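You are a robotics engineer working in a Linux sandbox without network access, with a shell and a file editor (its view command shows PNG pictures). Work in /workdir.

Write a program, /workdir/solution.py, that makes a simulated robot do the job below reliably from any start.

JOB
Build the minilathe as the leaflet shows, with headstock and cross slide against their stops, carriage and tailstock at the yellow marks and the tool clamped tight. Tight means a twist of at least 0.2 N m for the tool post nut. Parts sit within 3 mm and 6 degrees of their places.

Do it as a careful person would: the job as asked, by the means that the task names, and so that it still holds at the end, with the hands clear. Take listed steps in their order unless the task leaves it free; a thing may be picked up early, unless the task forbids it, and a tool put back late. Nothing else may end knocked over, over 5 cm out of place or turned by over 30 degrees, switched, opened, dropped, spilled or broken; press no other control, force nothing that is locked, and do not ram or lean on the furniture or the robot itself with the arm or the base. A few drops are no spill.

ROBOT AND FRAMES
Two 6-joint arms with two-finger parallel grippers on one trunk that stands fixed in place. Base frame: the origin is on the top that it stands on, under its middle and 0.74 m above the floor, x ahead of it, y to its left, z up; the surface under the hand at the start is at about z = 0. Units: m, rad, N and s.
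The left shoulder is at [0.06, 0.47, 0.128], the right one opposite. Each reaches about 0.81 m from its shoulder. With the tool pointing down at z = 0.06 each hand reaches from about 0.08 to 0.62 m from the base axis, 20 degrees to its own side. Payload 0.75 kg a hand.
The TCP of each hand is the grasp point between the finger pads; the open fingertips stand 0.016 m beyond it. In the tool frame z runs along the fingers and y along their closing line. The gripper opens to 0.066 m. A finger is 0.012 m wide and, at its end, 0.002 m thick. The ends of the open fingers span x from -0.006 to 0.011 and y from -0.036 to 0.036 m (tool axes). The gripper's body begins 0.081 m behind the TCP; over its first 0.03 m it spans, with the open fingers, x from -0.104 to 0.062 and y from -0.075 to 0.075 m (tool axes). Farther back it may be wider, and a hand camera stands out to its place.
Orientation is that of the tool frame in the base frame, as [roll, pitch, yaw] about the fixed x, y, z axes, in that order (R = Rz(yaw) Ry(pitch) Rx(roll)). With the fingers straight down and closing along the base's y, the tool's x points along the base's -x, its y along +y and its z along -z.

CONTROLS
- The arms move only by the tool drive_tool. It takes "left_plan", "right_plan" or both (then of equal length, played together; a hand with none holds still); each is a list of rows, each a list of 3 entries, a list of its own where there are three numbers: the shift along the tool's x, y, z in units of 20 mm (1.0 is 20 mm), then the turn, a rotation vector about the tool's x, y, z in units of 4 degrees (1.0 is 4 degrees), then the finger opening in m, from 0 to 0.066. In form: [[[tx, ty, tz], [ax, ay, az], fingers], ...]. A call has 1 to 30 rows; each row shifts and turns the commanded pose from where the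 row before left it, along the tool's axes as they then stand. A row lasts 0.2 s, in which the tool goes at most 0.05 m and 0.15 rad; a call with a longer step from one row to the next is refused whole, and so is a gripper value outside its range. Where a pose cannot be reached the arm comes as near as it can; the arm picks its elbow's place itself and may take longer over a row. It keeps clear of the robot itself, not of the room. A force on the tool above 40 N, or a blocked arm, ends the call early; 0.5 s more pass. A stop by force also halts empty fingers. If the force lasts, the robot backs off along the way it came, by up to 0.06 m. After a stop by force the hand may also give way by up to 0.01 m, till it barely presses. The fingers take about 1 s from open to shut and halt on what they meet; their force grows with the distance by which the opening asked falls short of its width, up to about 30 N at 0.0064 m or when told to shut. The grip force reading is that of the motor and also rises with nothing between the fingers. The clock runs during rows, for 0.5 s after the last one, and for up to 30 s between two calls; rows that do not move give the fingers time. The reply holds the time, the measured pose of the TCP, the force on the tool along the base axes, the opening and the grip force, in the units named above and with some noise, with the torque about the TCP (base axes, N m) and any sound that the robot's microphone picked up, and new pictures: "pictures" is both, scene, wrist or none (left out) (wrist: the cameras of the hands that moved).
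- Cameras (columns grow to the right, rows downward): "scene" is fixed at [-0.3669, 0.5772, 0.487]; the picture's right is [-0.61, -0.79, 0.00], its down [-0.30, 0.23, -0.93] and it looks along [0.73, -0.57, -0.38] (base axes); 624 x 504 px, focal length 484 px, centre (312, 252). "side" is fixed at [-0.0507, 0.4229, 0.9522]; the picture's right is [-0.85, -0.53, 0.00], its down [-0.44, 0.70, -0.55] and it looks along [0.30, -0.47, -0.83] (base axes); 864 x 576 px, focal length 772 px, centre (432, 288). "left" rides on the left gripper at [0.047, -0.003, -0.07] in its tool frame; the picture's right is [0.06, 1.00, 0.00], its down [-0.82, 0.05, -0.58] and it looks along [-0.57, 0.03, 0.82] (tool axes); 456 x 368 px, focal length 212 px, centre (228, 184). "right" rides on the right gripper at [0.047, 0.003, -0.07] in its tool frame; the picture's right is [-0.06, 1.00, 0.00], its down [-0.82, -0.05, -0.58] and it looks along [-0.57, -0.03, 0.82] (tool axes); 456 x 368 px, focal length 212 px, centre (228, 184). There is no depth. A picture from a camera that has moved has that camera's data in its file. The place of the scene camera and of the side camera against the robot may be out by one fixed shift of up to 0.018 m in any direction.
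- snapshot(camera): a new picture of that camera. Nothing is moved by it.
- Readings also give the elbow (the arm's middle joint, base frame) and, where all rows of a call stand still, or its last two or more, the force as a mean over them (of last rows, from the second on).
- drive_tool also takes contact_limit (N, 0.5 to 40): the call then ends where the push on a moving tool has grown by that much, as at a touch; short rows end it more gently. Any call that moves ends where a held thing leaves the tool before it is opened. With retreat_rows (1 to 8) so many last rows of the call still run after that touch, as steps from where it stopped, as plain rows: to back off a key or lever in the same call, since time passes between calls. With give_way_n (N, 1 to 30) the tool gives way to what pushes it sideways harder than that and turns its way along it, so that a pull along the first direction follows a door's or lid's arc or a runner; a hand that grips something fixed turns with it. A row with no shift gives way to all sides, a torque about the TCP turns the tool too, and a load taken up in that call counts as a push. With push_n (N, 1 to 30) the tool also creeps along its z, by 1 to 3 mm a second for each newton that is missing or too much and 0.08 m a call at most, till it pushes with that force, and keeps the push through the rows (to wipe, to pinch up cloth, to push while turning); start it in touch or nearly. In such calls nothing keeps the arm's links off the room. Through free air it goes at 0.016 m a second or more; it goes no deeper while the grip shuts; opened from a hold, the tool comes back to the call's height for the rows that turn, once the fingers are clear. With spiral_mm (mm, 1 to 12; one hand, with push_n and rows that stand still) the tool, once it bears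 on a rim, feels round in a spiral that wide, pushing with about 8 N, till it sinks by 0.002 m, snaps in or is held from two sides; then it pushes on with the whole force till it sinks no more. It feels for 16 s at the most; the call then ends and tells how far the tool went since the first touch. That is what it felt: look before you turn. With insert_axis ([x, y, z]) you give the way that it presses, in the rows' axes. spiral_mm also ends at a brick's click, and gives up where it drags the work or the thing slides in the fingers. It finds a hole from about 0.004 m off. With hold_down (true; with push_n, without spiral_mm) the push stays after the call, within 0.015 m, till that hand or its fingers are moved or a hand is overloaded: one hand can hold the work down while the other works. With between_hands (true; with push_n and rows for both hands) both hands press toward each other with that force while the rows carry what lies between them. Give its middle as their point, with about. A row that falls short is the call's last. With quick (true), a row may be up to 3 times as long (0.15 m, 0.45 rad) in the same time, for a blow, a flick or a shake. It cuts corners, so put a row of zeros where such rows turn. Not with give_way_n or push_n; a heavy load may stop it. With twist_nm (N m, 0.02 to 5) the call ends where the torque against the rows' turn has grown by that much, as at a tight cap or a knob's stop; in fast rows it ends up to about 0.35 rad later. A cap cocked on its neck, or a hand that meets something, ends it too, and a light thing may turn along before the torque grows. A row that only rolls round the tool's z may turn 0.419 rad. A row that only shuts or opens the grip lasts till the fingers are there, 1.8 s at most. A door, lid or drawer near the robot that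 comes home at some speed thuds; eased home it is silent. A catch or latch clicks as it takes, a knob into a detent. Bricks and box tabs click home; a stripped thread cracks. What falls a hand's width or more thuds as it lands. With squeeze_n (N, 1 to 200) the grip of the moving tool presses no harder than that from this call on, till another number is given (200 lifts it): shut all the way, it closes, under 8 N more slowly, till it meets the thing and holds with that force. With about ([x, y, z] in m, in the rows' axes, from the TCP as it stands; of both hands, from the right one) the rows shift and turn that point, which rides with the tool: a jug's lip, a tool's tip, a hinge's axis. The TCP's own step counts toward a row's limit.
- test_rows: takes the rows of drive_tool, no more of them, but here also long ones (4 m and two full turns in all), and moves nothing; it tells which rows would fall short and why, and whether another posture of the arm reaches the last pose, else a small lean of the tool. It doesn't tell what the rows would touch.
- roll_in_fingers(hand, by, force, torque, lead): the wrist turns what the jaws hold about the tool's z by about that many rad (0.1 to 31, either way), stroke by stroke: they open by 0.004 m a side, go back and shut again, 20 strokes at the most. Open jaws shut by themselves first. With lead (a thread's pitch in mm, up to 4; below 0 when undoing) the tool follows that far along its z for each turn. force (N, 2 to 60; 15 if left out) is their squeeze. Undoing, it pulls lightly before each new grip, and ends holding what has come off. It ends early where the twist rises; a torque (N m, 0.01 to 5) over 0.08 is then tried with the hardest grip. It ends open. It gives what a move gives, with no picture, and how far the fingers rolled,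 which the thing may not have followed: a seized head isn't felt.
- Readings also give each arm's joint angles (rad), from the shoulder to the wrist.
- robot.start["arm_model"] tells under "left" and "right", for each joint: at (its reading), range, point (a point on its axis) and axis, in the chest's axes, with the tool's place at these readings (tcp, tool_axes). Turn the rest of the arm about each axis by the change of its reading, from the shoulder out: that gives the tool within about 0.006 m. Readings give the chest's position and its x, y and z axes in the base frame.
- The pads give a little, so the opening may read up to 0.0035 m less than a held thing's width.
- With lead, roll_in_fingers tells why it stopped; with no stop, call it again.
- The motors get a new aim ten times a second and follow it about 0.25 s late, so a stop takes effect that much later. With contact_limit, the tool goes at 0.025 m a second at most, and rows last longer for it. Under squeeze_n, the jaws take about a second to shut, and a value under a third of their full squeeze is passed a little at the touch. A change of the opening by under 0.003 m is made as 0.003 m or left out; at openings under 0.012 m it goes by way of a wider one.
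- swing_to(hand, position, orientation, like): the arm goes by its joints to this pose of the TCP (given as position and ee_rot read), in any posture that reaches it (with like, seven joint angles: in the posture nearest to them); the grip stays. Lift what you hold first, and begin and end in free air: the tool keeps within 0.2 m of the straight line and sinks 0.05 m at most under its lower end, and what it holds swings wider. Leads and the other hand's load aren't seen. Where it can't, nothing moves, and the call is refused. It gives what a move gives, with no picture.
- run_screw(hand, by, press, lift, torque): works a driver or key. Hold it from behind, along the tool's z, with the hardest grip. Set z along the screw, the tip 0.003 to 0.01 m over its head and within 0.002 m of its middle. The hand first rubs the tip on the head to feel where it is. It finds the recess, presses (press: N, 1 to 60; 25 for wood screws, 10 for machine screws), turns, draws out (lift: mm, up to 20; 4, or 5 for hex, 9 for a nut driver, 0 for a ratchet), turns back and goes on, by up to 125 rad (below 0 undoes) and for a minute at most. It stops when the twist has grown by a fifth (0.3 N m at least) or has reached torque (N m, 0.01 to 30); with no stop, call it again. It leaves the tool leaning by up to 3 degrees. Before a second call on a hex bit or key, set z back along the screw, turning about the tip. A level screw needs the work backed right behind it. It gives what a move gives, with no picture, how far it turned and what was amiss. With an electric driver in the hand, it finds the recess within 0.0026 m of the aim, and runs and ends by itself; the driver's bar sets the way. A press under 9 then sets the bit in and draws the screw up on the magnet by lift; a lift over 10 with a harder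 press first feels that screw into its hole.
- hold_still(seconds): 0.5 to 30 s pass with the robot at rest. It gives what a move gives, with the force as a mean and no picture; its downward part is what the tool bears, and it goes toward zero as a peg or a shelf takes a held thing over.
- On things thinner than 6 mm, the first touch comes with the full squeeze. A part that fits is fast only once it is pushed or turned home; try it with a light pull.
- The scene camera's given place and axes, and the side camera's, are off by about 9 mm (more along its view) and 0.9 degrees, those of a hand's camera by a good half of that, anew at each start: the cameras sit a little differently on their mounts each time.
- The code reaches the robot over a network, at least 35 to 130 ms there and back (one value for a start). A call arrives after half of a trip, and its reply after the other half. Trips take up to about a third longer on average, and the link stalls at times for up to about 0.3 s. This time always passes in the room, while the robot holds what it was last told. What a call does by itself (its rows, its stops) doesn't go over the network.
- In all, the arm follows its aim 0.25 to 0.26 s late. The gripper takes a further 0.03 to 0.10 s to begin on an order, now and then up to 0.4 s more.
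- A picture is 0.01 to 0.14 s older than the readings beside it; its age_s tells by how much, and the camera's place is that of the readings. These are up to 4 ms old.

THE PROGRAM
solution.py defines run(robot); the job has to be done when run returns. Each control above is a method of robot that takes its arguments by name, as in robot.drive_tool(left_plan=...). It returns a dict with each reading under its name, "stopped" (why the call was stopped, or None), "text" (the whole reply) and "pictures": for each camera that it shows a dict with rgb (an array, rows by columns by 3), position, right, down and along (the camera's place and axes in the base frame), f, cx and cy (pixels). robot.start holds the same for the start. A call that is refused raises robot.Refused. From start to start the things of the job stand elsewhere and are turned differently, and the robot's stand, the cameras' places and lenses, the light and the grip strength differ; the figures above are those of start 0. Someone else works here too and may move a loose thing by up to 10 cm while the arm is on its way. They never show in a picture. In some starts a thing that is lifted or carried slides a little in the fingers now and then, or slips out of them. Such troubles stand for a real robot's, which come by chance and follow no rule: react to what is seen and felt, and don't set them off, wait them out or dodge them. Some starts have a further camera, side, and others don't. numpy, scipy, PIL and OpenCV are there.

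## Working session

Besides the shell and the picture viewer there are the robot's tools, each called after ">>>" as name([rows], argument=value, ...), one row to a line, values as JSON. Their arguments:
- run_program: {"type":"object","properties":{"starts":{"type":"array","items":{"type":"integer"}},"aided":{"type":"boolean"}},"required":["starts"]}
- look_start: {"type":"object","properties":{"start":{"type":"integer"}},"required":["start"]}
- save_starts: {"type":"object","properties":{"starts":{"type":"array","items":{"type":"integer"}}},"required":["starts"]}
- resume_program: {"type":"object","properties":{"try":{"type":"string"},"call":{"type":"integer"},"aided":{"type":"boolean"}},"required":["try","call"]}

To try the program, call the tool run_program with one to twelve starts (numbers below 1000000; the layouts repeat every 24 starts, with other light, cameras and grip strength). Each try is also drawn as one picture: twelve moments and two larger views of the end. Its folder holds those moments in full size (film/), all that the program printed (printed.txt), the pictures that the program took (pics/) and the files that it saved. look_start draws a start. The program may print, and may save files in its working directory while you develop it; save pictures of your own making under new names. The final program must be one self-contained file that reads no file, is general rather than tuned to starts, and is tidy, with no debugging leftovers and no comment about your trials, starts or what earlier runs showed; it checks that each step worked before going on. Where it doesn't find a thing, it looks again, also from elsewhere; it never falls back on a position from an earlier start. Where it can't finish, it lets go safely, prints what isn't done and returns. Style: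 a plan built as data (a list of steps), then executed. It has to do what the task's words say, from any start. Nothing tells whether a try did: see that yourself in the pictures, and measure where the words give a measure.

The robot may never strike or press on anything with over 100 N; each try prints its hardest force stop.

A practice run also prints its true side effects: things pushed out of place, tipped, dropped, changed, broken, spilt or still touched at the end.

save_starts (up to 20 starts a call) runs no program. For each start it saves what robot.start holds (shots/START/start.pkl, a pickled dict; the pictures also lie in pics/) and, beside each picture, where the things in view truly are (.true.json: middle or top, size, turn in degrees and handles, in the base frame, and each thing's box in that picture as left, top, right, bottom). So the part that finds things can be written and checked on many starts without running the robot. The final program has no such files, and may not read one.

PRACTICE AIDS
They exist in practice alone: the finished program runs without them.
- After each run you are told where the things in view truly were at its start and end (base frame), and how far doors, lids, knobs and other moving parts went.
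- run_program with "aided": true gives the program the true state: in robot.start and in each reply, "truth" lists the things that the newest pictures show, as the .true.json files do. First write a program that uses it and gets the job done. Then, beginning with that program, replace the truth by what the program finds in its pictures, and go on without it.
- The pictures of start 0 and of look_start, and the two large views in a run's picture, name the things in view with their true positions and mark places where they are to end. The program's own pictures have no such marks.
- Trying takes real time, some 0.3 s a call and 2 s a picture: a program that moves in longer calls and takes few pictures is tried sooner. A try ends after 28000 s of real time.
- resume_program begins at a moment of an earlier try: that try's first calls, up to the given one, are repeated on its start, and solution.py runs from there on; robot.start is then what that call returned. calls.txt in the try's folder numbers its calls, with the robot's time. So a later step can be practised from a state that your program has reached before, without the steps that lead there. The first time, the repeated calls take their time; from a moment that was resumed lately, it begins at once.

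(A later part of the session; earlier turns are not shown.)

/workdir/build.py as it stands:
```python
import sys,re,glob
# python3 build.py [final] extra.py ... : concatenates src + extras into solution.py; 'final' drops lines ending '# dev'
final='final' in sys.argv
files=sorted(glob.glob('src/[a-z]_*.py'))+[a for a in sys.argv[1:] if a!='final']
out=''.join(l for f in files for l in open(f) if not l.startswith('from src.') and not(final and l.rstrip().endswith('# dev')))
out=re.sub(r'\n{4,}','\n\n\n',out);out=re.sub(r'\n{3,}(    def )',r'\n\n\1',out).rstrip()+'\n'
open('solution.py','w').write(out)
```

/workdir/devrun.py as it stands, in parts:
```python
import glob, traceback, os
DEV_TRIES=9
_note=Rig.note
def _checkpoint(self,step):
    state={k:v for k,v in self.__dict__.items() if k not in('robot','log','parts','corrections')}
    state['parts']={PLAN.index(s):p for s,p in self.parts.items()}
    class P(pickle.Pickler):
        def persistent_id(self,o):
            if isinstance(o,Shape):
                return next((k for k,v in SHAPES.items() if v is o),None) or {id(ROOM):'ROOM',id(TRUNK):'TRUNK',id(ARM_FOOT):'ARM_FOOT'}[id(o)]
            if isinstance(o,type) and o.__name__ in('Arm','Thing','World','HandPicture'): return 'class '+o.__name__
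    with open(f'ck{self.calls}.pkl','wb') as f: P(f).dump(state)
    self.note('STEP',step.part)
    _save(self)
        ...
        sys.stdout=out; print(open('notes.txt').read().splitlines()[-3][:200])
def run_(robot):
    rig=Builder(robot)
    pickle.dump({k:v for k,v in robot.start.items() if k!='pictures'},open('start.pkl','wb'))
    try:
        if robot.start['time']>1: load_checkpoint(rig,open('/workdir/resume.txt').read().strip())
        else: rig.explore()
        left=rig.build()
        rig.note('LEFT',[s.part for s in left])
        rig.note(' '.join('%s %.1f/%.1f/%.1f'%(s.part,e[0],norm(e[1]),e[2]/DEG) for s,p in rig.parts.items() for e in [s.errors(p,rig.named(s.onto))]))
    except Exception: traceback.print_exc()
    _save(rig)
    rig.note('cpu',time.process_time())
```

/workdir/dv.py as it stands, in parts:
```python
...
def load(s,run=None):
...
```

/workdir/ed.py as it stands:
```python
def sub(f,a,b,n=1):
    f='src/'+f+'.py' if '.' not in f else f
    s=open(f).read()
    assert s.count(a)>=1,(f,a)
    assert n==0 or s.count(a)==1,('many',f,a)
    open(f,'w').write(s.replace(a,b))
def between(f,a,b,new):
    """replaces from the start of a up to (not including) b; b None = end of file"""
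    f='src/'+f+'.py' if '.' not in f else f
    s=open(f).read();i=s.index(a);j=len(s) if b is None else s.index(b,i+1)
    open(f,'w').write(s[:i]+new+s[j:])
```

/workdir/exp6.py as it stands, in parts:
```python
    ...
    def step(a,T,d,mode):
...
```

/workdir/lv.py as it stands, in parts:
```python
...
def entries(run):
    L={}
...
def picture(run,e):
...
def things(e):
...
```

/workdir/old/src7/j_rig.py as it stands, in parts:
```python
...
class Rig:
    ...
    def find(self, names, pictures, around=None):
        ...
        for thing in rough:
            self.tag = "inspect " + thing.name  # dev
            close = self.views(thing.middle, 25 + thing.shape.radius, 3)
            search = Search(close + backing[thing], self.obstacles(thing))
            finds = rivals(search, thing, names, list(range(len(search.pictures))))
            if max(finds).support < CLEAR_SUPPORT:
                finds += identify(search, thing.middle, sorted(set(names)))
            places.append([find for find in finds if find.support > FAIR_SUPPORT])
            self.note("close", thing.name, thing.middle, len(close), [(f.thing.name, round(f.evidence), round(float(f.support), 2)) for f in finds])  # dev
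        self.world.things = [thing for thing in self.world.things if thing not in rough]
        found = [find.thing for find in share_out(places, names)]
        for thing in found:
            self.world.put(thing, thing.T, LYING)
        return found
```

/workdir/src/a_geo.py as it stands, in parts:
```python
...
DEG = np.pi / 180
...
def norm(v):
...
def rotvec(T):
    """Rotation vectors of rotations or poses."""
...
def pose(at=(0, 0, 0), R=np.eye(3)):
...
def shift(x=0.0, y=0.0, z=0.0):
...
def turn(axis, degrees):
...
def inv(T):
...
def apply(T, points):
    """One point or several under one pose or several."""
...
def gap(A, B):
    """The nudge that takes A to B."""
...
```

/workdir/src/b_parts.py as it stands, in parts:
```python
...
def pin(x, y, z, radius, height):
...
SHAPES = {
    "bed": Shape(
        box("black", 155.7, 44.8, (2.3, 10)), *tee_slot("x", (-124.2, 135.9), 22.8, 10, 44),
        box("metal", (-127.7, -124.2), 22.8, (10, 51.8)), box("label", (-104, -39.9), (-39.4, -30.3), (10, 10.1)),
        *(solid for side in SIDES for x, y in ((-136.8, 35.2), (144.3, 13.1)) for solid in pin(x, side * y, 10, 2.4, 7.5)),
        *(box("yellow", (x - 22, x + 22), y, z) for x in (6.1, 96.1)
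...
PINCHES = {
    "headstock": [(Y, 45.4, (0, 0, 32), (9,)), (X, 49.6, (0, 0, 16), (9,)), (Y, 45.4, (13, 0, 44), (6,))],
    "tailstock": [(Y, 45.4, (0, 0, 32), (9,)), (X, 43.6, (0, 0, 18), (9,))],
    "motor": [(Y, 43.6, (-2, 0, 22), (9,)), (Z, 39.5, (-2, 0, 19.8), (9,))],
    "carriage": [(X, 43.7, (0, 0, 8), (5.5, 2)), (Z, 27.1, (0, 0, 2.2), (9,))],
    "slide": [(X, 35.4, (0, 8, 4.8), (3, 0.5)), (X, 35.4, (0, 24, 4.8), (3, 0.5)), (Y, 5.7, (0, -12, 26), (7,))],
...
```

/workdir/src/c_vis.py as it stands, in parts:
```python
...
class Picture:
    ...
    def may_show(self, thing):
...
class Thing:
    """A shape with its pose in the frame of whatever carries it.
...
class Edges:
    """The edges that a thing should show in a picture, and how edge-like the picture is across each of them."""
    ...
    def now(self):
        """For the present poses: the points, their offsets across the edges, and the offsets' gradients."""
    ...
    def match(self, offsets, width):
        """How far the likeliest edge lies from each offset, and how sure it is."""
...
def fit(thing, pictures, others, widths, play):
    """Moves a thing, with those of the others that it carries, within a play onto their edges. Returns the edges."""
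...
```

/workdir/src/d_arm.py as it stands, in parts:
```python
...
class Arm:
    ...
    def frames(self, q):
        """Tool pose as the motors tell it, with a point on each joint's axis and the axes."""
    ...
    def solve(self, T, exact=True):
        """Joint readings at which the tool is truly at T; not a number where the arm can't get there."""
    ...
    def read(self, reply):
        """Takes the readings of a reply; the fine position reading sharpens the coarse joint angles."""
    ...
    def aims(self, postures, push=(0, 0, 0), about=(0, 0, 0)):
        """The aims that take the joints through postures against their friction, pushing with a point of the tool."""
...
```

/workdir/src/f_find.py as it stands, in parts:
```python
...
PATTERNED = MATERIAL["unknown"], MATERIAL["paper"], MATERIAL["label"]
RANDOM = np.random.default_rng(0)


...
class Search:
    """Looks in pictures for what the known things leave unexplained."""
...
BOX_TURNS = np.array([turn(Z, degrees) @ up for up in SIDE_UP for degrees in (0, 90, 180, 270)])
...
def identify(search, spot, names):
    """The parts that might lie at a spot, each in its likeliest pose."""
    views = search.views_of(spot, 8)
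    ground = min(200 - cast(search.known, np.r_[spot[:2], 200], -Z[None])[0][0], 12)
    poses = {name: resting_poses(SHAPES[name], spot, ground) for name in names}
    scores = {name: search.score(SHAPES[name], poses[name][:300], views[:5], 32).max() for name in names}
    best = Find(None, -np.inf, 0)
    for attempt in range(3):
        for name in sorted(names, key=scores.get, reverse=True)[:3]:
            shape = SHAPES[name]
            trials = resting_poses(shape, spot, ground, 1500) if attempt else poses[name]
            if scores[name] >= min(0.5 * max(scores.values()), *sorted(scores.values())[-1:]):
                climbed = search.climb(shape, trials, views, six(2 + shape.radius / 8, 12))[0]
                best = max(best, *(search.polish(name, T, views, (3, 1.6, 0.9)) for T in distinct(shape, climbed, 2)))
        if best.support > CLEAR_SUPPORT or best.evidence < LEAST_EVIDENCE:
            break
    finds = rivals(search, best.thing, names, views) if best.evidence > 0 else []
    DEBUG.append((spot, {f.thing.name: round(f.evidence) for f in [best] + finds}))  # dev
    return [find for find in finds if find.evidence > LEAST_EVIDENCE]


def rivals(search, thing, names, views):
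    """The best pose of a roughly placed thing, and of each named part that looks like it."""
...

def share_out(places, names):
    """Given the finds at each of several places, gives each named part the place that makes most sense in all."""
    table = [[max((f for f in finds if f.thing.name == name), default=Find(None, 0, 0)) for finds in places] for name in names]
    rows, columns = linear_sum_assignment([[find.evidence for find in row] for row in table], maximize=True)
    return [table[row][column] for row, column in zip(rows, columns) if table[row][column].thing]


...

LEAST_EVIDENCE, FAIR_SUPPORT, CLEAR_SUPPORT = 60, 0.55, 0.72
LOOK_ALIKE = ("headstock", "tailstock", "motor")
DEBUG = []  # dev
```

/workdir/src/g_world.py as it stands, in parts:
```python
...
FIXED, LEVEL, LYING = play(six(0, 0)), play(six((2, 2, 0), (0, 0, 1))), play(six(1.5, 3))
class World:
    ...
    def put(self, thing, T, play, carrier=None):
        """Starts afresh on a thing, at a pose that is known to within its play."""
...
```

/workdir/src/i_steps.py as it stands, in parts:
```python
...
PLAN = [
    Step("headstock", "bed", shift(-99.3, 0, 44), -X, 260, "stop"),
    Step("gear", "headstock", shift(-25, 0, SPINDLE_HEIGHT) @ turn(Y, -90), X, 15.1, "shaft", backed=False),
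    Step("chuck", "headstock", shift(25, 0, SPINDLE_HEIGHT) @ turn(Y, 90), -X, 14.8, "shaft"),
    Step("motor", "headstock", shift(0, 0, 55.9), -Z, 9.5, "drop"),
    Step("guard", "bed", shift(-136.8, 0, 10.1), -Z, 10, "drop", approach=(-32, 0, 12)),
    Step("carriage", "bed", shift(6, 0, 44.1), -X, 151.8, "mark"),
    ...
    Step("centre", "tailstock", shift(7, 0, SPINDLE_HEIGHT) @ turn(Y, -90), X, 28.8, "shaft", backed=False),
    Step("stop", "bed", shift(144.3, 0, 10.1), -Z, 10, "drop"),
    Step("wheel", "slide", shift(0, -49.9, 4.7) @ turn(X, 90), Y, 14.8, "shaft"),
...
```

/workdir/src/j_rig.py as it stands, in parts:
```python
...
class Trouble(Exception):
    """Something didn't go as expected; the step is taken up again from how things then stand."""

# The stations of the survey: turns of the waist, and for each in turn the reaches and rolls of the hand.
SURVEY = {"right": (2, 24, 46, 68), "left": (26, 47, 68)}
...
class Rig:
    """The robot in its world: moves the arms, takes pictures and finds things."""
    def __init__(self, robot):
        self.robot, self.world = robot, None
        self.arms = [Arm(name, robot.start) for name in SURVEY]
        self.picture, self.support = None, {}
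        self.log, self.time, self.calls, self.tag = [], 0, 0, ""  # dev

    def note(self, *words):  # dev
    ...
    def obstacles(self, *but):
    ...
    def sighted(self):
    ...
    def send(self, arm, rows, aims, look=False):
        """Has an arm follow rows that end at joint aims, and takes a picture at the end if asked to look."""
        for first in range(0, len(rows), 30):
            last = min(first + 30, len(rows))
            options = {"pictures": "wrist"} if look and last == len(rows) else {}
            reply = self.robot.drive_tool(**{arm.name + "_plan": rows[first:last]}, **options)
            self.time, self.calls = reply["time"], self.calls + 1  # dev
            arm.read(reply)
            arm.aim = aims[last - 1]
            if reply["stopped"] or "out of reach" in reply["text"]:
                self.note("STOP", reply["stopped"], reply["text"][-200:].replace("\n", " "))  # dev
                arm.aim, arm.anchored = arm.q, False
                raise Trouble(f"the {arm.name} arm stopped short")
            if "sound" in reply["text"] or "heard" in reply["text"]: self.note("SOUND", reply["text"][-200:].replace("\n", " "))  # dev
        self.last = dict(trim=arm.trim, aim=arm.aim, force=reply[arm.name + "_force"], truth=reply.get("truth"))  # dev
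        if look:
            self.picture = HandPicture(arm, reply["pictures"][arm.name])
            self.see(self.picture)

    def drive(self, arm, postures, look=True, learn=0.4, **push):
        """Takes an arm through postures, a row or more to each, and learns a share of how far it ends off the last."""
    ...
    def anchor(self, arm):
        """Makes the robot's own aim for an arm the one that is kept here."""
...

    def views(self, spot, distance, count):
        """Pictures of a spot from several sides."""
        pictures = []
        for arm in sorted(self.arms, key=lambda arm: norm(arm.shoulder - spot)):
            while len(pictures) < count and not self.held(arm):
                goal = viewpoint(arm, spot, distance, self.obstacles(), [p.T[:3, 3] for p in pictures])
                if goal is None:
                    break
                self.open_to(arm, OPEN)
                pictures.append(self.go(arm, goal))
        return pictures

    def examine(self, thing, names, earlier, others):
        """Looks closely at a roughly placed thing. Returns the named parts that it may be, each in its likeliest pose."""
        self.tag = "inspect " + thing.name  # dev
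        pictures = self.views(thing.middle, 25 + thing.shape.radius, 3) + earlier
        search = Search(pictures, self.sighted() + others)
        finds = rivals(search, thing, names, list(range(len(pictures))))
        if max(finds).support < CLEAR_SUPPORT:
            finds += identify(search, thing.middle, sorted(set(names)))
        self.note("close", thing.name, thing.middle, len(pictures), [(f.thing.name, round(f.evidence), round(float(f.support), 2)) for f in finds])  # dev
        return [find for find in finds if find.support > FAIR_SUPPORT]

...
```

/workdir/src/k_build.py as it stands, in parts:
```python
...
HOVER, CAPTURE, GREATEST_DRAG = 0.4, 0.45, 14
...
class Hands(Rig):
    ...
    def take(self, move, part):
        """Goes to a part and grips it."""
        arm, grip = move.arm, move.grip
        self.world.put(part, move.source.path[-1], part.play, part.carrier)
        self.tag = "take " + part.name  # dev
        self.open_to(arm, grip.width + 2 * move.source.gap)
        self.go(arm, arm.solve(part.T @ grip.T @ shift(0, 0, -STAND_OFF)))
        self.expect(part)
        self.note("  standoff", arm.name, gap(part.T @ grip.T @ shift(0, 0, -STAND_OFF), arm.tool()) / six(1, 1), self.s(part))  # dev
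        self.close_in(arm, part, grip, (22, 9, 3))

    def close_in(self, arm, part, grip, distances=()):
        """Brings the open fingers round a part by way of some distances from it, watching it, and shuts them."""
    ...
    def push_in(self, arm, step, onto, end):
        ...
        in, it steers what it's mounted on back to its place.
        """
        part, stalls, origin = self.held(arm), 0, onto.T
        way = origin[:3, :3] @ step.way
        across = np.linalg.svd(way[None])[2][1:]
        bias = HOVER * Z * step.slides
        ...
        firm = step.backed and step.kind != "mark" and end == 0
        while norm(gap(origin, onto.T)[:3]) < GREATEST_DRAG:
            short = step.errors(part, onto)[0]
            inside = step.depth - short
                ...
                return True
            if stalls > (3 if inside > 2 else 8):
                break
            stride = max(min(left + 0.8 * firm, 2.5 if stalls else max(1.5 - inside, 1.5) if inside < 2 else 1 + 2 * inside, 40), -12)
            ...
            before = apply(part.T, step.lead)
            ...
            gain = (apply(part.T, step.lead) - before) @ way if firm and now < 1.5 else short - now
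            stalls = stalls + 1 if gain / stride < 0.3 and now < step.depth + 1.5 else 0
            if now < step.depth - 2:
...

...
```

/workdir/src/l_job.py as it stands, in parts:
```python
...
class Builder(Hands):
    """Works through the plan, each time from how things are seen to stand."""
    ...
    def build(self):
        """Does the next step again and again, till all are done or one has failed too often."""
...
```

```bash
cd /workdir && OMP_NUM_THREADS=1 python3 lv.py 026_start3 38r 39r 40r 505 513 517 -S 1.3 -c 3; cat shots/3/pics/000_scene.true.json | head -c 600; python3 - <<'E'
import json,glob
for s in range(24):
    T={}
    for f in glob.glob(f'/workdir/shots/{s}/pics/*.true.json'):
        d=json.load(open(f))
        for t in (d if isinstance(d,list) else d.get('things',d)):
            T[t['name']]=t
    print(s,' '.join('%s(%d,%d,%d t%s)'%(n.split()[-1][:4],*[round(1000*x) for x in T[n]['centre']],T[n].get('tilt')) for n in ('lathe bed','headstock','tailstock','end stop','carriage','cross slide','tool post') if n in T), 'bedyaw',T['lathe bed']['yaw'])
E
```

```text
{"time_s": 0.0, "things": [{"name": "lathe bed", "centre": [0.332, -0.154, 0.026], "size": [0.312, 0.09, 0.052], "yaw": -90.0, "tilt": 0, "foot_top_z": [0.0, 0.052], "box": [285, 239, 363, 332]}, {"name": "headstock", "centre": [0.465, -0.46, 0.038], "size": [0.082, 0.046, 0.076], "yaw": 3.0, "tilt": 1, "foot_top_z": [0.0, 0.077], "box": [260, 194, 300, 233]}, {"name": "spindle gear", "centre": [0.254, 0.21, 0.033], "size": [0.042, 0.042, 0.015], "yaw": -89.0, "tilt": 90, "foot_top_z": [0.012, 0.054], "box": [341, 371, 383, 411]}, {"name": "motor unit", "centre": [0.444, 0.128, 0.028], "size":0 bed(332,-104,26 t0) head(367,-346,50 t0) tail(420,-492,46 t0) stop(321,-572,21 t0) carr(223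,-362,29 t0) slid(146,173,28 t12) post(162,-70,6 t0) bedyaw -90.0
1 bed(332,-104,26 t0) head(429,-351,38 t0) tail(512,-509,34 t0) stop(323,-612,21 t0) carr(288,-371,29 t1) slid(287,128,38 t0) post(147,26,6 t0) bedyaw -90.0
2 bed(332,-104,26 t0) head(423,-477,50 t0) tail(332,-599,34 t0) stop(193,-546,21 t0) carr(233,-345,22 t24) slid(274,123,38 t0) post(166,-204,6 t0) bedyaw -90.0
3 bed(332,-154,26 t0) head(465,-460,38 t1) tail(540,-572,30 t90) stop(417,-638,13 t98) carr(333,-480,29 t0) slid(193,43,38 t0) post(445,11,6 t0) bedyaw -90.0
4 bed(168,-266,26 t0) head(538,-405,38 t0) tail(381,-447,46 t1) stop(384,-591,21 t0) carr(275,-407,29 t0) slid(105,110,38 t14) post(155,-87,6 t0) bedyaw 178.0
5 bed(207,-229,26 t0) head(427,-397,51 t0) tail(498,-423,34 t0) stop(401,-592,21 t0) carr(307,-393,29 t0) slid(317,82,23 t57) post(154,47,6 t0) bedyaw -23.0
6 bed(229,-166,26 t0) head(431,-425,38 t1) tail(452,-561,34 t0) stop(348,-594,21 t0) carr(249,-402,29 t0) slid(228,54,26 t0) post(356,-21,6 t0) bedyaw 73.0
7 bed(294,-109,26 t0) head(426,-427,50 t0) tail(359,-585,25 t90) stop(231,-602,21 t0) carr(233,-356,29 t1) slid(159,90,26 t0) post(495,-312,6 t0) bedyaw 92.0
8 bed(201,-153,26 t0) head(379,-496,50 t0) tail(356,-643,34 t0) stop(190,-574,33 t0) carr(293,-427,29 t1) slid(132,81,26 t0) post(417,-311,18 t0) bedyaw -123.0
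9 bed(332,-104,26 t0) head(454,-461,38 t0) tail(426,-596,23 t70) stop(267,-601,21 t0) carr(316,-398,29 t1) slid(185,116,26 t0) post(223,-242,6 t0) bedyaw -90.0
10 bed(354,-84,26 t0) head(451,-284,40 t54) tail(515,-506,34 t0) stop(249,-567,7 t90) carr(355,-330,17 t2) slid(236,68,26 t0) post(509,-171,14 t26) bedyaw 91.0
11 bed(255,-76,26 t0) head(503,-395,35 t67) tail(449,-532,34 t0) stop(219,-452,33 t0) carr(320,-275,26 t31) slid(175,188,26 t0) post(364,106,6 t0) bedyaw -46.0
12 bed(282,-54,26 t0) head(345,-328,50 t1) tail(392,-432,46 t0) stop(206,-531,21 t0) carr(206,-302,29 t0) slid(119,184,26 t0) post(419,77,6 t0) bedyaw -90.0
13 bed(185,-241,26 t0) head(544,-417,38 t0) tail(456,-585,34 t0) stop(271,-553,29 t25) carr(398,-439,29 t2) slid(312,135,38 t0) post(384,25,6 t0) bedyaw 3.0
14 bed(332,-104,26 t0) head(504,-341,23 t90) tail(431,-581,34 t2) stop(233,-554,33 t0) carr(281,-345,24 t25) slid(188,73,26 t0) post(428,15,13 t31) bedyaw -90.0
15 bed(220,-116,26 t0) head(537,-426,38 t0) tail(466,-603,23 t90) stop(250,-572,33 t0) carr(323,-357,17 t1) slid(289,105,38 t1) post(316,-162,6 t0) bedyaw 88.0
16 bed(231,-152,26 t0) head(500,-408,38 t0) tail(377,-444,46 t0) stop(266,-546,33 t0) carr(293,-359,29 t1) slid(192,80,26 t0) post(496,29,6 t0) bedyaw -35.0
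17 bed(212,-150,26 t0) head(453,-351,35 t68) tail(415,-630,34 t0) stop(313,-630,21 t0) carr(216,-369,28 t33) slid(344,48,38 t2) post(388,-111,6 t0) bedyaw -84.0
18 bed(306,-41,26 t0) head(410,-267,38 t2) tail(487,-410,34 t0) stop(256,-523,21 t0) carr(229,-300,29 t1) slid(152,121,26 t0) post(126,-207,6 t0) bedyaw 92.0
19 bed(332,-54,26 t0) head(342,-358,51 t1) tail(525,-390,34 t0) stop(265,-413,33 t0) carr(249,-287,17 t3) slid(157,178,26 t0) post(232,-26,6 t0) bedyaw -90.0
20 bed(242,-59,26 t0) head(466,-307,23 t90) tail(296,-534,23 t90) stop(238,-541,21 t0) carr(254,-311,29 t0) slid(241,83,23 t57) post(165,-175,6 t0) bedyaw -172.0
21 bed(282,-154,26 t0) head(317,-437,50 t0) tail(375,-645,23 t90) stop(179,-636,21 t0) carr(201,-385,25 t27) slid(117,89,26 t0) post(145,-261,6 t0) bedyaw -90.0
22 bed(332,-54,26 t0) head(566,-429,23 t90) tail(421,-523,34 t1) stop(190,-408,21 t0) carr(375,-272,17 t2) slid(229,147,37 t2) post(488,-198,18 t0) bedyaw -90.0
23 bed(266,-106,26 t0) head(493,-365,38 t1) tail(456,-535,34 t0) stop(255,-441,33 t0) carr(351,-347,29 t2) slid(163,156,26 t0) post(622,194,6 t0) bedyaw -98.0
```

View /workdir/v/a.png

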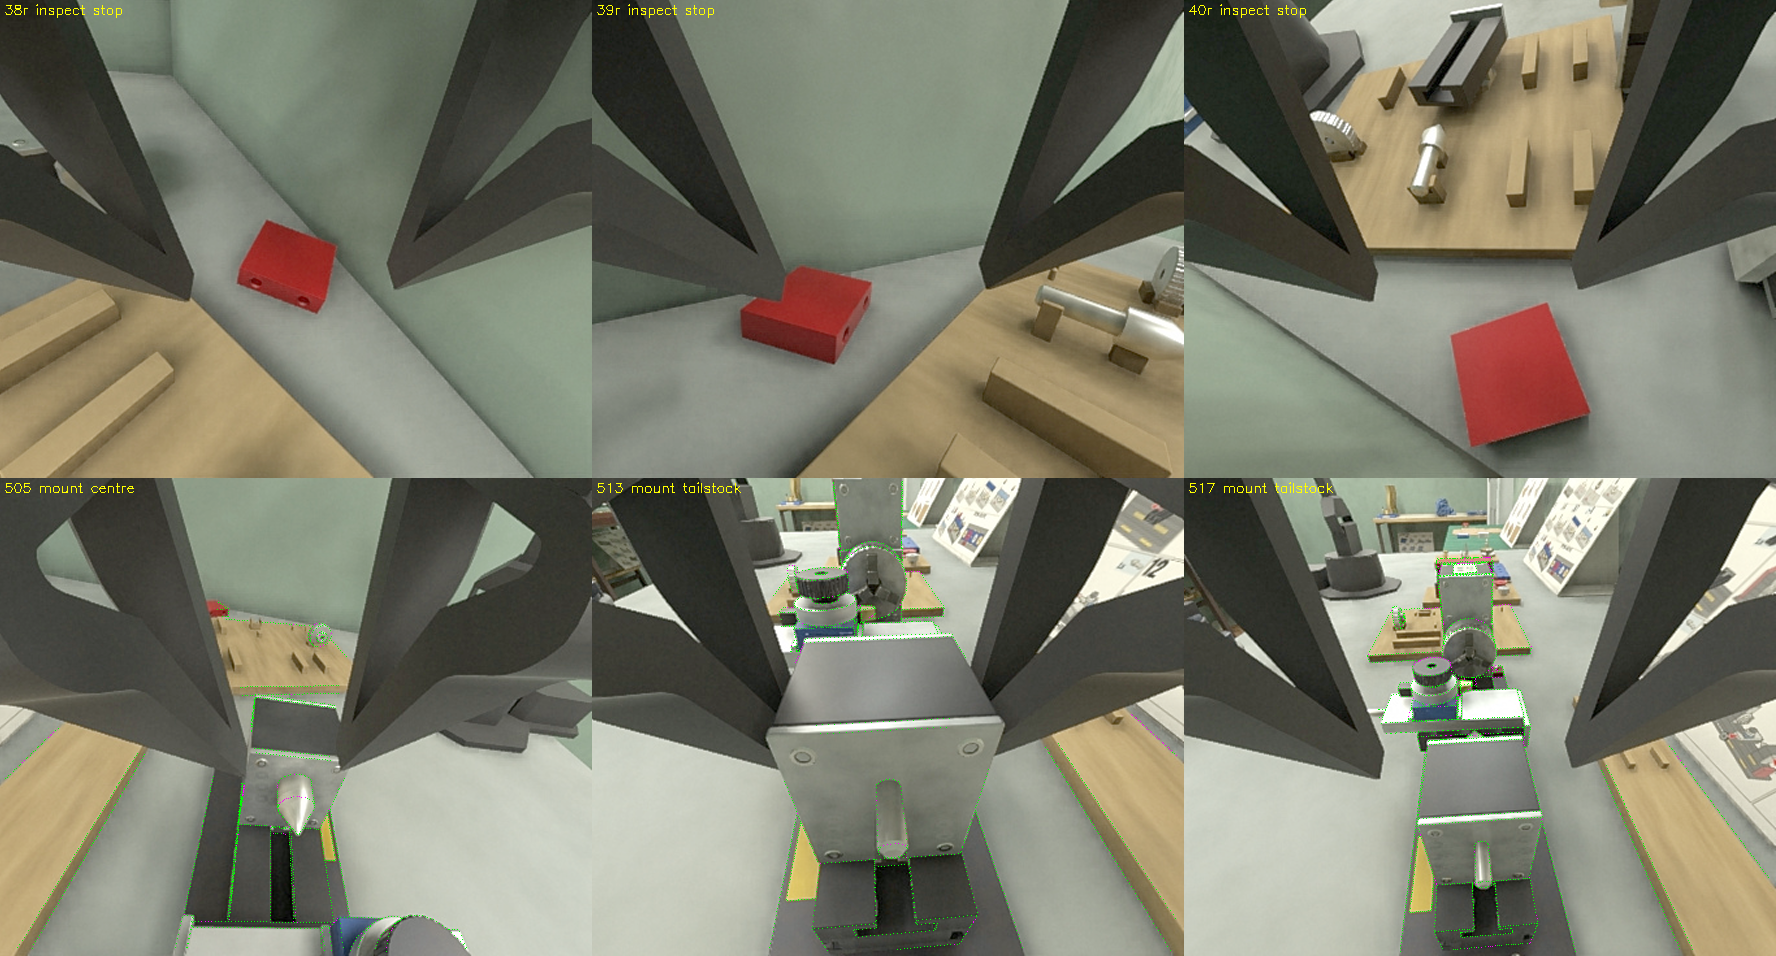

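```bash
cd /workdir && cat > t50.py <<'E'
from lv import *
@cache
def twins(name):
    shape=SHAPES[name]; found=[]
    tree=cKDTree(shape.marks)
    for B in pose(shape.body)@BOX_TURNS@pose(-shape.body):
        there=apply(B,shape.marks)
        new=tree.query(there)[0]>1.0; old=cKDTree(there).query(shape.marks)[0]>1.0
        if 0.01<new.mean()<0.62: found.append((B,old,new))
    return found
if __name__=='__main__':
  for n in SHAPES:
    if n in PINCHES: print(n,[(tuple(np.rint(rotvec(B)/DEG).astype(int).tolist()),round(new.mean(),2)) for B,old,new in twins(n)])
  def ev(p,t,scene,mask):
    e=Edges(p,t,scene,3,spacing=2)
    if not len(e): return 0,0
    w=e.match(e.now()[1],0.7)[1]; m=mask[e.index]
    return (w/0.8-0.45*e.trust)[m].sum(), e.trust[m].sum()
  for run in sys.argv[1:]:
    L=entries(run); print(run)
    for name in ('headstock','tailstock','stop'):
        rows=[]
        ref=next((e for e in L.values() if e['tag'].startswith('take')),None)
        for n,e in L.items():
            if e['tag'].split()[-1:]!=[name]: continue
            th=things(e if not e['tag'].startswith('inspect') else ref); t=next((t for t in th if t.name==name),None)
            if t is None: continue
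            p=picture(run,e); o=[x for x in th if x is not t and p.may_show(x)]
            out=[]
            for B,old,new in twins(name)[:1]:
                a=ev(p,t,o+[t],old); u=Thing(name,t.shape,t.T@B); b=ev(p,u,o+[u],new)
                out.append('%s%d:%.0f/%.0f %.0f/%.0f'%(e['tag'][0],n+1,*a,*b))
            rows+=out
            if len(rows)>11: break
        print(' ',name,' | '.join(rows))
E
OMP_NUM_THREADS=1 python3 t50.py 026_start1 026_start2 026_start3 026_start6 026_start9
```

```text
headstock [((0, 0, 90), np.float64(0.57)), ((0, 0, -180), np.float64(0.2)), ((0, 0, -90), np.float64(0.57)), ((-180, 0, 0), np.float64(0.44)), ((-127, -127, 0), np.float64(0.58)), ((0, 180, 0), np.float64(0.44)), ((-127, 127, 0), np.float64(0.58))]
tailstock [((0, 0, -180), np.float64(0.14)), ((-180, 0, 0), np.float64(0.33)), ((0, 180, 0), np.float64(0.33))]
motor [((0, 0, 90), np.float64(0.5)), ((0, 0, -180), np.float64(0.23)), ((0, 0, -90), np.float64(0.5)), ((-180, 0, 0), np.float64(0.31)), ((-127, -127, 0), np.float64(0.51)), ((0, 180, 0), np.float64(0.35)), ((-127, 127, 0), np.float64(0.51))]
carriage [((0, 0, -180), np.float64(0.17))]
slide [((0, 180, 0), np.float64(0.61))]
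guard [((0, 0, -180), np.float64(0.59)), ((-180, 0, 0), np.float64(0.21)), ((0, 180, 0), np.float64(0.59))]
gear [((-180, 0, 0), np.float64(0.37)), ((-127, -127, 0), np.float64(0.37)), ((0, 180, 0), np.float64(0.37)), ((-127, 127, 0), np.float64(0.37))]
wheel [((-180, 0, 0), np.float64(0.43)), ((-127, -127, 0), np.float64(0.43)), ((0, 180, 0), np.float64(0.43)), ((-127, 127, 0), np.float64(0.43))]
chuck [((-180, 0, 0), np.float64(0.4)), ((-127, -127, 0), np.float64(0.4)), ((0, 180, 0), np.float64(0.4)), ((-127, 127, 0), np.float64(0.4))]
centre [((-180, 0, 0), np.float64(0.53)), ((-127, -127, 0), np.float64(0.53)), ((0, 180, 0), np.float64(0.53)), ((-127, 127, 0), np.float64(0.53))]
post [((-180, 0, 0), np.float64(0.24))]
tool [((0, 0, -180), np.float64(0.13)), ((-180, 0, 0), np.float64(0.13)), ((0, 180, 0), np.float64(0.1)), ((0, 90, 0), np.float64(0.1)), ((127, 0, -127), np.float64(0.13)), ((0, -90, 0), np.float64(0.1)), ((-127, 0, -127), np.float64(0.13))]
ring []
nut [((-180, 0, 0), np.float64(0.4)), ((-127, -127, 0), np.float64(0.4)), ((0, 180, 0), np.float64(0.4)), ((-127, 127, 0), np.float64(0.4))]
stop [((-180, 0, 0), np.float64(0.26)), ((0, 180, 0), np.float64(0.26))]
026_start1
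  headstock i46:36/167 -27/212 | i47:23/184 -43/210 | i48:38/215 -24/168 | t55:71/176 -38/139 | t56:75/198 -27/133 | t57:74/207 -23/132 | t58:74/206 -24/131 | t59:74/203 -22/130 | t60:75/201 -23/117 | t61:65/203 -23/118 | m62:38/210 -20/125 | m63:34/213 -17/121
  tailstock i40:-10/32 -2/17 | i41:-6/22 4/8 | i42:-5/22 16/33 | t487:-9/39 7/23 | t488:-15/46 8/24 | t489:-17/51 7/24 | t490:-17/53 7/23 | t491:-18/55 6/22 | t492:-18/54 6/23 | t493:-17/53 5/23 | t494:-19/55 4/23 | m495:-20/55 5/23
  stop i38:0/0 -17/42 | i39:0/0 -20/45
026_start2
  headstock i40:50/146 -22/168 | i41:56/172 -18/203 | i42:79/228 -25/163 | t55:53/185 -37/154 | t56:60/209 -31/127 | t57:56/204 -30/123 | t58:55/205 -32/119 | t59:54/205 -34/120 | t60:59/208 -33/111 | t61:62/218 -27/111 | m62:73/224 -32/115 | m63:58/219 -30/117
  tailstock i35:4/16 -9/32 | i36:8/15 -3/11 | t379:7/18 -10/49 | t380:7/19 -13/55 | t381:7/19 -19/58 | t382:5/19 -19/56 | t383:7/18 -20/56 | t384:6/18 -21/56 | t385:7/18 -21/56 | m386:7/18 -19/57 | m387:7/19 -18/56 | m388:7/19 -19/56
  stop i37:0/0 -18/42 | i38:0/0 -19/45 | i39:0/0 -18/46 | t451:0/0 -20/46 | t452:0/0 -22/51 | t453:0/0 -23/55 | t454:0/0 -20/45 | t455:0/0 -20/46 | t456:0/0 -22/51 | t457:0/0 -19/43 | t458:0/0 -21/47 | t459:0/0 -22/51
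026_start3
  headstock i47:78/209 -28/153 | i48:38/203 -10/178 | i49:59/157 -35/198 | t56:64/182 -44/158 | t57:73/202 -37/142 | t58:72/210 -31/141 | t59:77/213 -31/142 | t60:75/211 -27/142 | t61:77/211 -20/129 | t62:76/210 -22/129 | m63:89/233 -27/133 | m64:86/226 -25/138
  tailstock i41:3/14 -3/31 | i42:2/18 -5/29 | i43:5/16 -10/40 | t461:6/14 -13/49 | t462:7/17 -21/56 | t463:10/22 -20/56 | t464:11/22 -18/58 | t465:10/23 -19/58 | t466:10/23 -18/58 | t467:10/23 -19/58 | m468:12/23 -17/58 | m469:12/24 -15/58
  stop i38:0/0 12/35 | i39:0/0 13/35 | i40:0/0 0/0 | t518:0/0 10/21 | t519:0/0 0/0 | t520:0/0 0/0 | t521:0/0 0/0 | t522:0/0 0/0 | t523:0/0 0/0 | t524:0/0 0/0 | m525:0/0 0/0 | m526:0/0 0/0
026_start6
  headstock i39:24/211 -15/170 | i40:39/176 -16/205 | i41:40/182 3/173 | t54:38/185 -25/157 | t55:31/195 -16/134 | t56:38/211 -13/140 | t57:33/204 -11/139 | t58:33/207 -7/138 | t59:32/208 -3/126 | t60:34/204 -3/124 | m61:27/229 3/129 | m62:28/233 3/130
  tailstock i36:-5/16 2/10 | i37:5/21 9/29 | i38:-3/18 11/36
  stop i35:-15/49 0/0
026_start9
  headstock i38:32/183 -27/148 | i39:11/177 -9/152 | i40:35/142 -26/186 | t53:61/185 -31/158 | t54:61/201 -25/142 | t55:62/201 -17/133 | t56:58/202 -17/133 | t57:63/203 -16/130 | t58:62/203 -15/120 | t59:57/202 -26/118 | m60:30/211 -14/124 | m61:32/210 -21/123
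  tailstock i36:-2/15 6/34 | i37:-1/15 -4/35
  stop i35:0/0 -19/46
```

```bash
cd /workdir && sed -i "s/for B,old,new in twins(name)\[:1\]:/for B,old,new in twins(name)[name=='headstock':][:1]:/; s/for name in ('headstock','tailstock','stop'):/for name in ('headstock',):/; s/    if n in PINCHES: print/    if 0: print/" t50.py && OMP_NUM_THREADS=1 python3 t50.py 026_start1 026_start2 026_start3 026_start6 026_start9 026_start8; python3 - <<'E'
from lv import *
for run,ns in (('026_start2',(452,453,456,460)),('026_start8',(49,))):
    L=entries(run)
    for n in ns:
        e=L[n-1]; print(run,n,np.degrees(e['q']).round(0),e['tool'][:3,3],e['tool'][:3,2],e['tool'][:3,0])
E
grep -n "" runs/026_start8/calls.txt | tail -2 | cut -c1-300; grep -c . runs/026_start2/calls.txt; sed -n 570p runs/026_start2/calls.txt | cut -c1-600
```

```text
026_start1
  headstock i46:7/34 -3/34 | i47:7/35 -1/36 | i48:2/26 -2/21 | t55:11/32 -2/27 | t56:11/37 -4/28 | t57:11/38 -6/28 | t58:10/38 -6/28 | t59:11/40 -5/29 | t60:10/39 -6/28 | t61:8/39 -5/28 | m62:7/39 -4/28 | m63:7/38 -4/29
026_start2
  headstock i40:14/33 0/33 | i41:13/37 7/35 | i42:7/20 -5/26 | t55:9/33 -3/25 | t56:11/33 -3/24 | t57:10/33 -5/24 | t58:11/34 -4/25 | t59:12/34 -6/24 | t60:12/33 -5/24 | t61:12/33 -4/24 | m62:12/33 -2/24 | m63:11/33 -2/24
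026_start3
  headstock i47:6/21 -4/28 | i48:6/28 2/22 | i49:13/34 -3/32 | t56:12/40 -5/44 | t57:14/40 -3/45 | t58:12/35 -1/39 | t59:11/31 -2/39 | t60:9/31 -3/40 | t61:9/31 -2/40 | t62:9/31 -3/40 | m63:11/39 -6/48 | m64:12/40 -5/49
026_start6
  headstock i39:-2/27 4/20 | i40:3/34 12/34 | i41:-1/24 10/30 | t54:-1/37 14/42 | t55:-4/35 12/42 | t56:-1/34 8/38 | t57:-3/29 9/39 | t58:-2/29 9/39 | t59:-3/29 7/38 | t60:-2/30 8/39 | m61:-5/37 8/46 | m62:-5/38 10/45
026_start9
  headstock i38:-5/28 5/21 | i39:4/22 2/28 | i40:2/31 8/32 | t53:0/35 8/28 | t54:-1/37 8/27 | t55:-2/38 9/28 | t56:-2/38 8/27 | t57:-2/39 9/27 | t58:-2/38 8/26 | t59:-4/38 8/28 | m60:-4/38 8/27 | m61:-2/38 9/28
026_start8
026_start2 452 [-19. -19. 147.  -7.  65. 151.] [ 197.22 -542.59   54.72] [-0.25 -0.05 -0.97] [ 0.95  0.2  -0.26]
026_start2 453 [-20. -17. 148.  -8.  62. 152.] [ 194.19 -544.28   43.28] [-0.26 -0.06 -0.96] [ 0.95  0.19 -0.26]
026_start2 456 [-19. -20. 147.  -8.  65. 151.] [ 195.95 -543.79   56.17] [-0.25 -0.06 -0.97] [ 0.95  0.19 -0.26]
026_start2 460 [-20. -18. 148.  -8.  62. 151.] [ 194.16 -544.01   44.48] [-0.26 -0.05 -0.97] [ 0.95  0.19 -0.26]
026_start8 49 [   5.   16.  104.    5.   96. -115.] [ 340.24 -430.01   86.51] [-0.59  0.   -0.81] [ 0.4  -0.86 -0.3 ]
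60:60 314.0 s drive_tool
61:61 320.1 s drive_tool
624
570 1340.7 s drive_toolTraceback (most recent call last):
  File "/workdir/t50.py", line 26, in <module>
    th=things(e if not e['tag'].startswith('inspect') else ref); t=next((t for t in th if t.name==name),None)
  File "/workdir/lv.py", line 19, in things
    return [Thing(n,SHAPES[n],T) for n,T,c,s in e['things'] if n in SHAPES]
                                                ~^^^^^^^^^^
TypeError: 'NoneType' object is not subscriptable
```

```bash
cd /workdir && cp -r src old/src8 && python3 - <<'E'
from ed import *
# twins
sub('f_find','''def share_out(places, names):''','''@cache
def twins(shape):
    """The turns about a shape's body that change few of its edges, each with the marks that it would remove and add."""
    found = []
    for twin in pose(shape.body) @ BOX_TURNS @ pose(-shape.body):
        turned = apply(twin, shape.marks)
        removed, added = (cKDTree(b).query(a)[0] > 1 for a, b in ((shape.marks, turned), (turned, shape.marks)))
        if 0.01 < added.mean() < 0.42:
            found.append((twin, removed, added))
    return found


def other_way_round(thing, pictures, others):
    """The likeliest other way round for a thing, and by how many telltale edge marks the pictures favour it."""
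    def borne(T, telltale):
        trial = Thing(thing.name, thing.shape, T)
        found = [Edges(picture, trial, [t for t in others if picture.may_show(t)] + [trial], 3, 2) for picture in pictures]
        return sum((e.match(e.now()[1], 0.7)[1] / 0.8 - 0.45 * e.trust)[telltale[e.index]].sum() for e in found)

    ways = [(thing.T @ twin, borne(thing.T @ twin, added) - borne(thing.T, removed)) for twin, removed, added in twins(thing.shape)]
    return max(ways, key=lambda way: way[1], default=(thing.T, -np.inf))


def share_out(places, names):''')
sub('f_find','''

LEAST_EVIDENCE, FAIR_SUPPORT, CLEAR_SUPPORT = 60, 0.55, 0.72
LOOK_ALIKE = ("headstock", "tailstock", "motor")
DEBUG = []  # dev
''','''
''')
sub('f_find','''    DEBUG.append((spot, {f.thing.name: round(f.evidence) for f in [best] + finds}))  # dev
''','')
sub('f_find','''RANDOM = np.random.default_rng(0)
''','''LEAST_EVIDENCE, FAIR_SUPPORT, CLEAR_SUPPORT, TELLTALE = 60, 0.55, 0.72, 9
LOOK_ALIKE = ("headstock", "tailstock", "motor")
RANDOM = np.random.default_rng(0)
''')
sub('j_rig','''    def views(self, spot, distance, count):
        """Pictures of a spot from several sides."""
        pictures = []
''','''    def views(self, spot, distance, count, earlier=()):
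        """Makes some earlier pictures of a spot up to a number, from other sides."""
        pictures = list(earlier)
''')
between('j_rig','''        pictures = self.views(thing.middle, 25 + thing.shape.radius, 3) + earlier''','''        self.note("close"''','''        close, others = self.views(thing.middle, 25 + thing.shape.radius, 3), self.sighted() + others
        search = Search(close + earlier, others)
        finds = rivals(search, thing, names, list(range(len(search.pictures))))
        if max(finds).support < CLEAR_SUPPORT:
            finds += identify(search, thing.middle, sorted(set(names)))
        best = max(finds).thing
        for count in (3, 5, 7):
            close = self.views(best.middle, 25 + best.shape.radius, count, close)
            fit(best, close, others, (2, 1.2, 0.8), LYING)
            turned, lead = other_way_round(best, close, others)
            self.note("   way round", best.name, len(close), round(lead, 1))  # dev
            if lead > 0:
                best.local = turned
            elif lead < -TELLTALE:
                break
            if lead > TELLTALE:
                break
''')
sub('j_rig','''            if lead > 0:
                best.local = turned
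            elif lead < -TELLTALE:
                break
            if lead > TELLTALE:
                break
''','''            best.local = turned if lead > 0 else best.local
            if abs(lead) > TELLTALE:
                break
''')
sub('j_rig','len(pictures), [(f.thing.name','len(close), [(f.thing.name')
sub('k_build','''        self.close_in(arm, part, grip, (22, 9, 3))
''','''        turned, lead = other_way_round(part, [self.picture], self.obstacles(part))
        self.note("  way round", round(lead, 1))  # dev
        if lead > TELLTALE and not part.carrier:
            self.world.put(part, turned, LYING)
            raise Trouble(f"the {part.name} lies the other way round")
        self.close_in(arm, part, grip, (22, 9, 3))
''')
# watchdog
sub('j_rig','''# The stations of the survey''','''class OutOfTime(Exception):
    """The job has taken far longer than it should."""


TIME_LIMIT = 3600
# The stations of the survey''')
sub('j_rig','''        self.picture, self.support = None, {}
''','''        self.picture, self.support, self.deadline = None, {}, robot.start["time"] + TIME_LIMIT
''')
sub('j_rig','''            arm.aim = aims[last - 1]
''','''            arm.aim = aims[last - 1]
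            if reply["time"] > self.deadline:
                raise OutOfTime
''')
sub('k_build','''        while norm(gap(origin, onto.T)[:3]) < GREATEST_DRAG:
''','''        for _ in range(32):
''')
sub('k_build','''            if stalls > (3 if inside > 2 else 8):
''','''            if stalls > (3 if inside > 2 else 8) or norm(gap(origin, onto.T)[:3]) > GREATEST_DRAG:
''')
sub('k_build','''and now < step.depth + 1.5 else 0''','''and (now < step.depth + 1.5 or abs(stride) > 2.4) else 0''')
sub('b_parts','pin(x, side * y, 10, 2.4, 7.5)','pin(x, side * y, 10, 2.4, 9.3)')
sub('i_steps','-Z, 10, "drop", approach','-Z, 11.7, "drop", approach')
sub('i_steps','shift(144.3, 0, 10.1), -Z, 10,','shift(144.3, 0, 10.1), -Z, 11.7,')
s=open('devrun.py').read()
s=s.replace('''def run_(robot):
    rig=Builder(robot)
''','''def run_(robot):
    rig=Builder(robot)
    import signal, resource, threading
    def _alarm(*a): raise OutOfTime
    try: signal.signal(signal.SIGALRM,_alarm); signal.alarm(REAL_LIMIT)
    except ValueError: print('no alarm')
    _send=Rig.send; t0=time.time()
    def send(self,*a,**k):
        if time.time()-t0>REAL_LIMIT: raise OutOfTime
        return _send(self,*a,**k)
    Rig.send=send
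''').replace("DEV_TRIES=9","DEV_TRIES=9; REAL_LIMIT=3300; EXPLORE_ONLY=False").replace("        left=rig.build()","        if EXPLORE_ONLY: rig.checkpoint(PLAN[0]); return rig.note('rss',resource.getrusage(0).ru_maxrss//1024,'cpu',time.process_time(),'real',time.time()-t0)\n        left=rig.build()").replace("rig.note('cpu',time.process_time())","rig.note('cpu',time.process_time(),'rss',resource.getrusage(0).ru_maxrss//1024,'real',time.time()-t0)")
s=s.replace("if k not in('robot','log','parts','corrections')","if k not in('robot','log','parts','corrections','deadline')")
open('devrun.py','w').write(s)
E
cat > probe.py <<'E'
def run(robot):
    rig=Builder(robot); arm=rig.arms[0]; rig.anchor(arm); rig.drive(arm,[arm.parked],look=False); rig.anchor(arm)
    rng=np.random.default_rng(1); out=[]; t0=time.time()
    def sample(p): 
        r,w,z,tx,ty,roll=p
        return arm.solve(shift(*arm.shoulder[:2])@turn(Z,w)@shift(r,0,z)@turn(X,tx)@turn(Y,180+ty)@turn(Z,roll))
    lo=np.array([90,-60,10,-60,-60,-180.]);hi=np.array([270,60,200,60,70,180.])
    for k in range(130):
        if time.time()-t0>200: break
        while True:
            p=rng.uniform(lo,hi); p[0]=rng.uniform(200,270); q=sample(p)
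            if np.isfinite(q[0]): break
        qs=list(np.linspace(arm.aim,q,6)[1:]); n=0
        while len(qs)<30 and n<500:
            n+=1; p2=np.clip(p+rng.normal(size=6)*(12,4,12,5,5,10)-(5,0,0,0,0,0),lo,hi); q2=sample(p2)
            if np.isfinite(q2[0]) and np.abs(q2-qs[-1]).max()<0.4: qs.append(q2); p=p2
        poses=arm.frames(np.array([arm.aim]+qs))[0]; steps=inv(poses[:-1])@poses[1:]
        rows=[[(s[:3,3]/20).tolist(),(rotvec(s)/(4*DEG)).tolist(),0.066] for s in steps]
        try: out.append((np.array(qs),robot.test_rows(right_plan=rows)['text']))
        except robot.Refused as e: print('refused',str(e)[:100])
    pickle.dump(out,open('probe.pkl','wb')); pickle.dump({k:v for k,v in robot.start.items() if k!='pictures'},open('start.pkl','wb'))
    print(len(out)); print(out[0][1][:700]); print(out[1][1][:700])
E
python3 build.py probe.py && python3 -c "import solution"
```

```text
(no output)
```

>>> run_program(starts=[0])

```text
start 0: the program ran to its end; ended at 15 s after 133 calls; force stops 0; side effects: none; picture: runs/027_start0/film.png
truly, at the start (base frame, m): lathe bed middle [0.332, -0.104, 0.026], turned -90.0 degrees; headstock middle [0.367, -0.346, 0.05], turned 64.0 degrees; spindle gear middle [0.271, 0.255, 0.033], turned -86.0 degrees; motor unit middle [0.431, 0.109, 0.032], turned -88.0 degrees; gear guard middle [0.384, 0.25, 0.078], turned -93.0 degrees; lathe chuck middle [0.31, 0.191, 0.035], turned -100.0 degrees; carriage middle [0.223, -0.362, 0.029], turned -155.0 degrees; cross slide middle [0.146, 0.173, 0.028], turned -95.0 degrees; tool post middle [0.162, -0.07, 0.006], turned 40.0 degrees; turning tool middle [0.473, -0.154, 0.023], turned -91.0 degrees; clamp ring middle [0.48, -0.065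, 0.016], turned -146.0 degrees; tailstock middle [0.42, -0.492, 0.046], turned -89.0 degrees; tail centre middle [0.349, -0.477, 0.028], turned 91.0 degrees; end stop middle [0.321, -0.572, 0.021], turned -117.0 degrees; handwheel middle [0.233, 0.197, 0.029], turned -93.0 degrees; handwheel middle [0.259, -0.445, 0.029], turned -94.0 degrees
truly, at the end (base frame, m): lathe bed middle [0.332, -0.104, 0.026], turned -90.0 degrees; headstock middle [0.367, -0.346, 0.05], turned 64.0 degrees; spindle gear middle [0.271, 0.255, 0.033], turned -86.0 degrees; motor unit middle [0.431, 0.109, 0.032], turned -88.0 degrees; gear guard middle [0.384, 0.25, 0.078], turned -93.0 degrees; lathe chuck middle [0.31, 0.191, 0.035], turned -100.0 degrees; carriage middle [0.223, -0.362, 0.029], turned -155.0 degrees; cross slide middle [0.146, 0.173, 0.028], turned -95.0 degrees; tool post middle [0.162, -0.07, 0.006], turned 40.0 degrees; turning tool middle [0.473, -0.154, 0.023], turned -91.0 degrees; clamp ring middle [0.48, -0.065, 0.016], turned -146.0 degrees; tailstock middle [0.42, -0.492, 0.046], turned -89.0 degrees; tail centre middle [0.349, -0.477, 0.028], turned 91.0 degrees; end stop middle [0.321, -0.572, 0.021], turned -117.0 degrees; handwheel middle [0.233, 0.197, 0.029], turned -93.0 degrees; handwheel middle [0.259, -0.445, 0.029], turned -94.0 degrees
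130
right hand would fall short: row 11, 12, 13, 14, 15, 16, 17, 18, 19, 20, 21, 22, 23, 24, 25, 26, 27, 28, 29, 30 (row 11: the arm would meet the robot's body; short by 0.005 m and 0.035 rad; no clear posture reaches the last pose from here; it does with the tool turned by [-0.489, 0.14, 0.105] rad about the base axes)
right hand would fall short: row 19, 20, 21, 22, 23, 24, 25, 26, 27, 28, 29, 30 (row 19: the arm would meet the robot's body; short by 0.032 m and 0.122 rad; no clear posture reaches the last pose from here)
```

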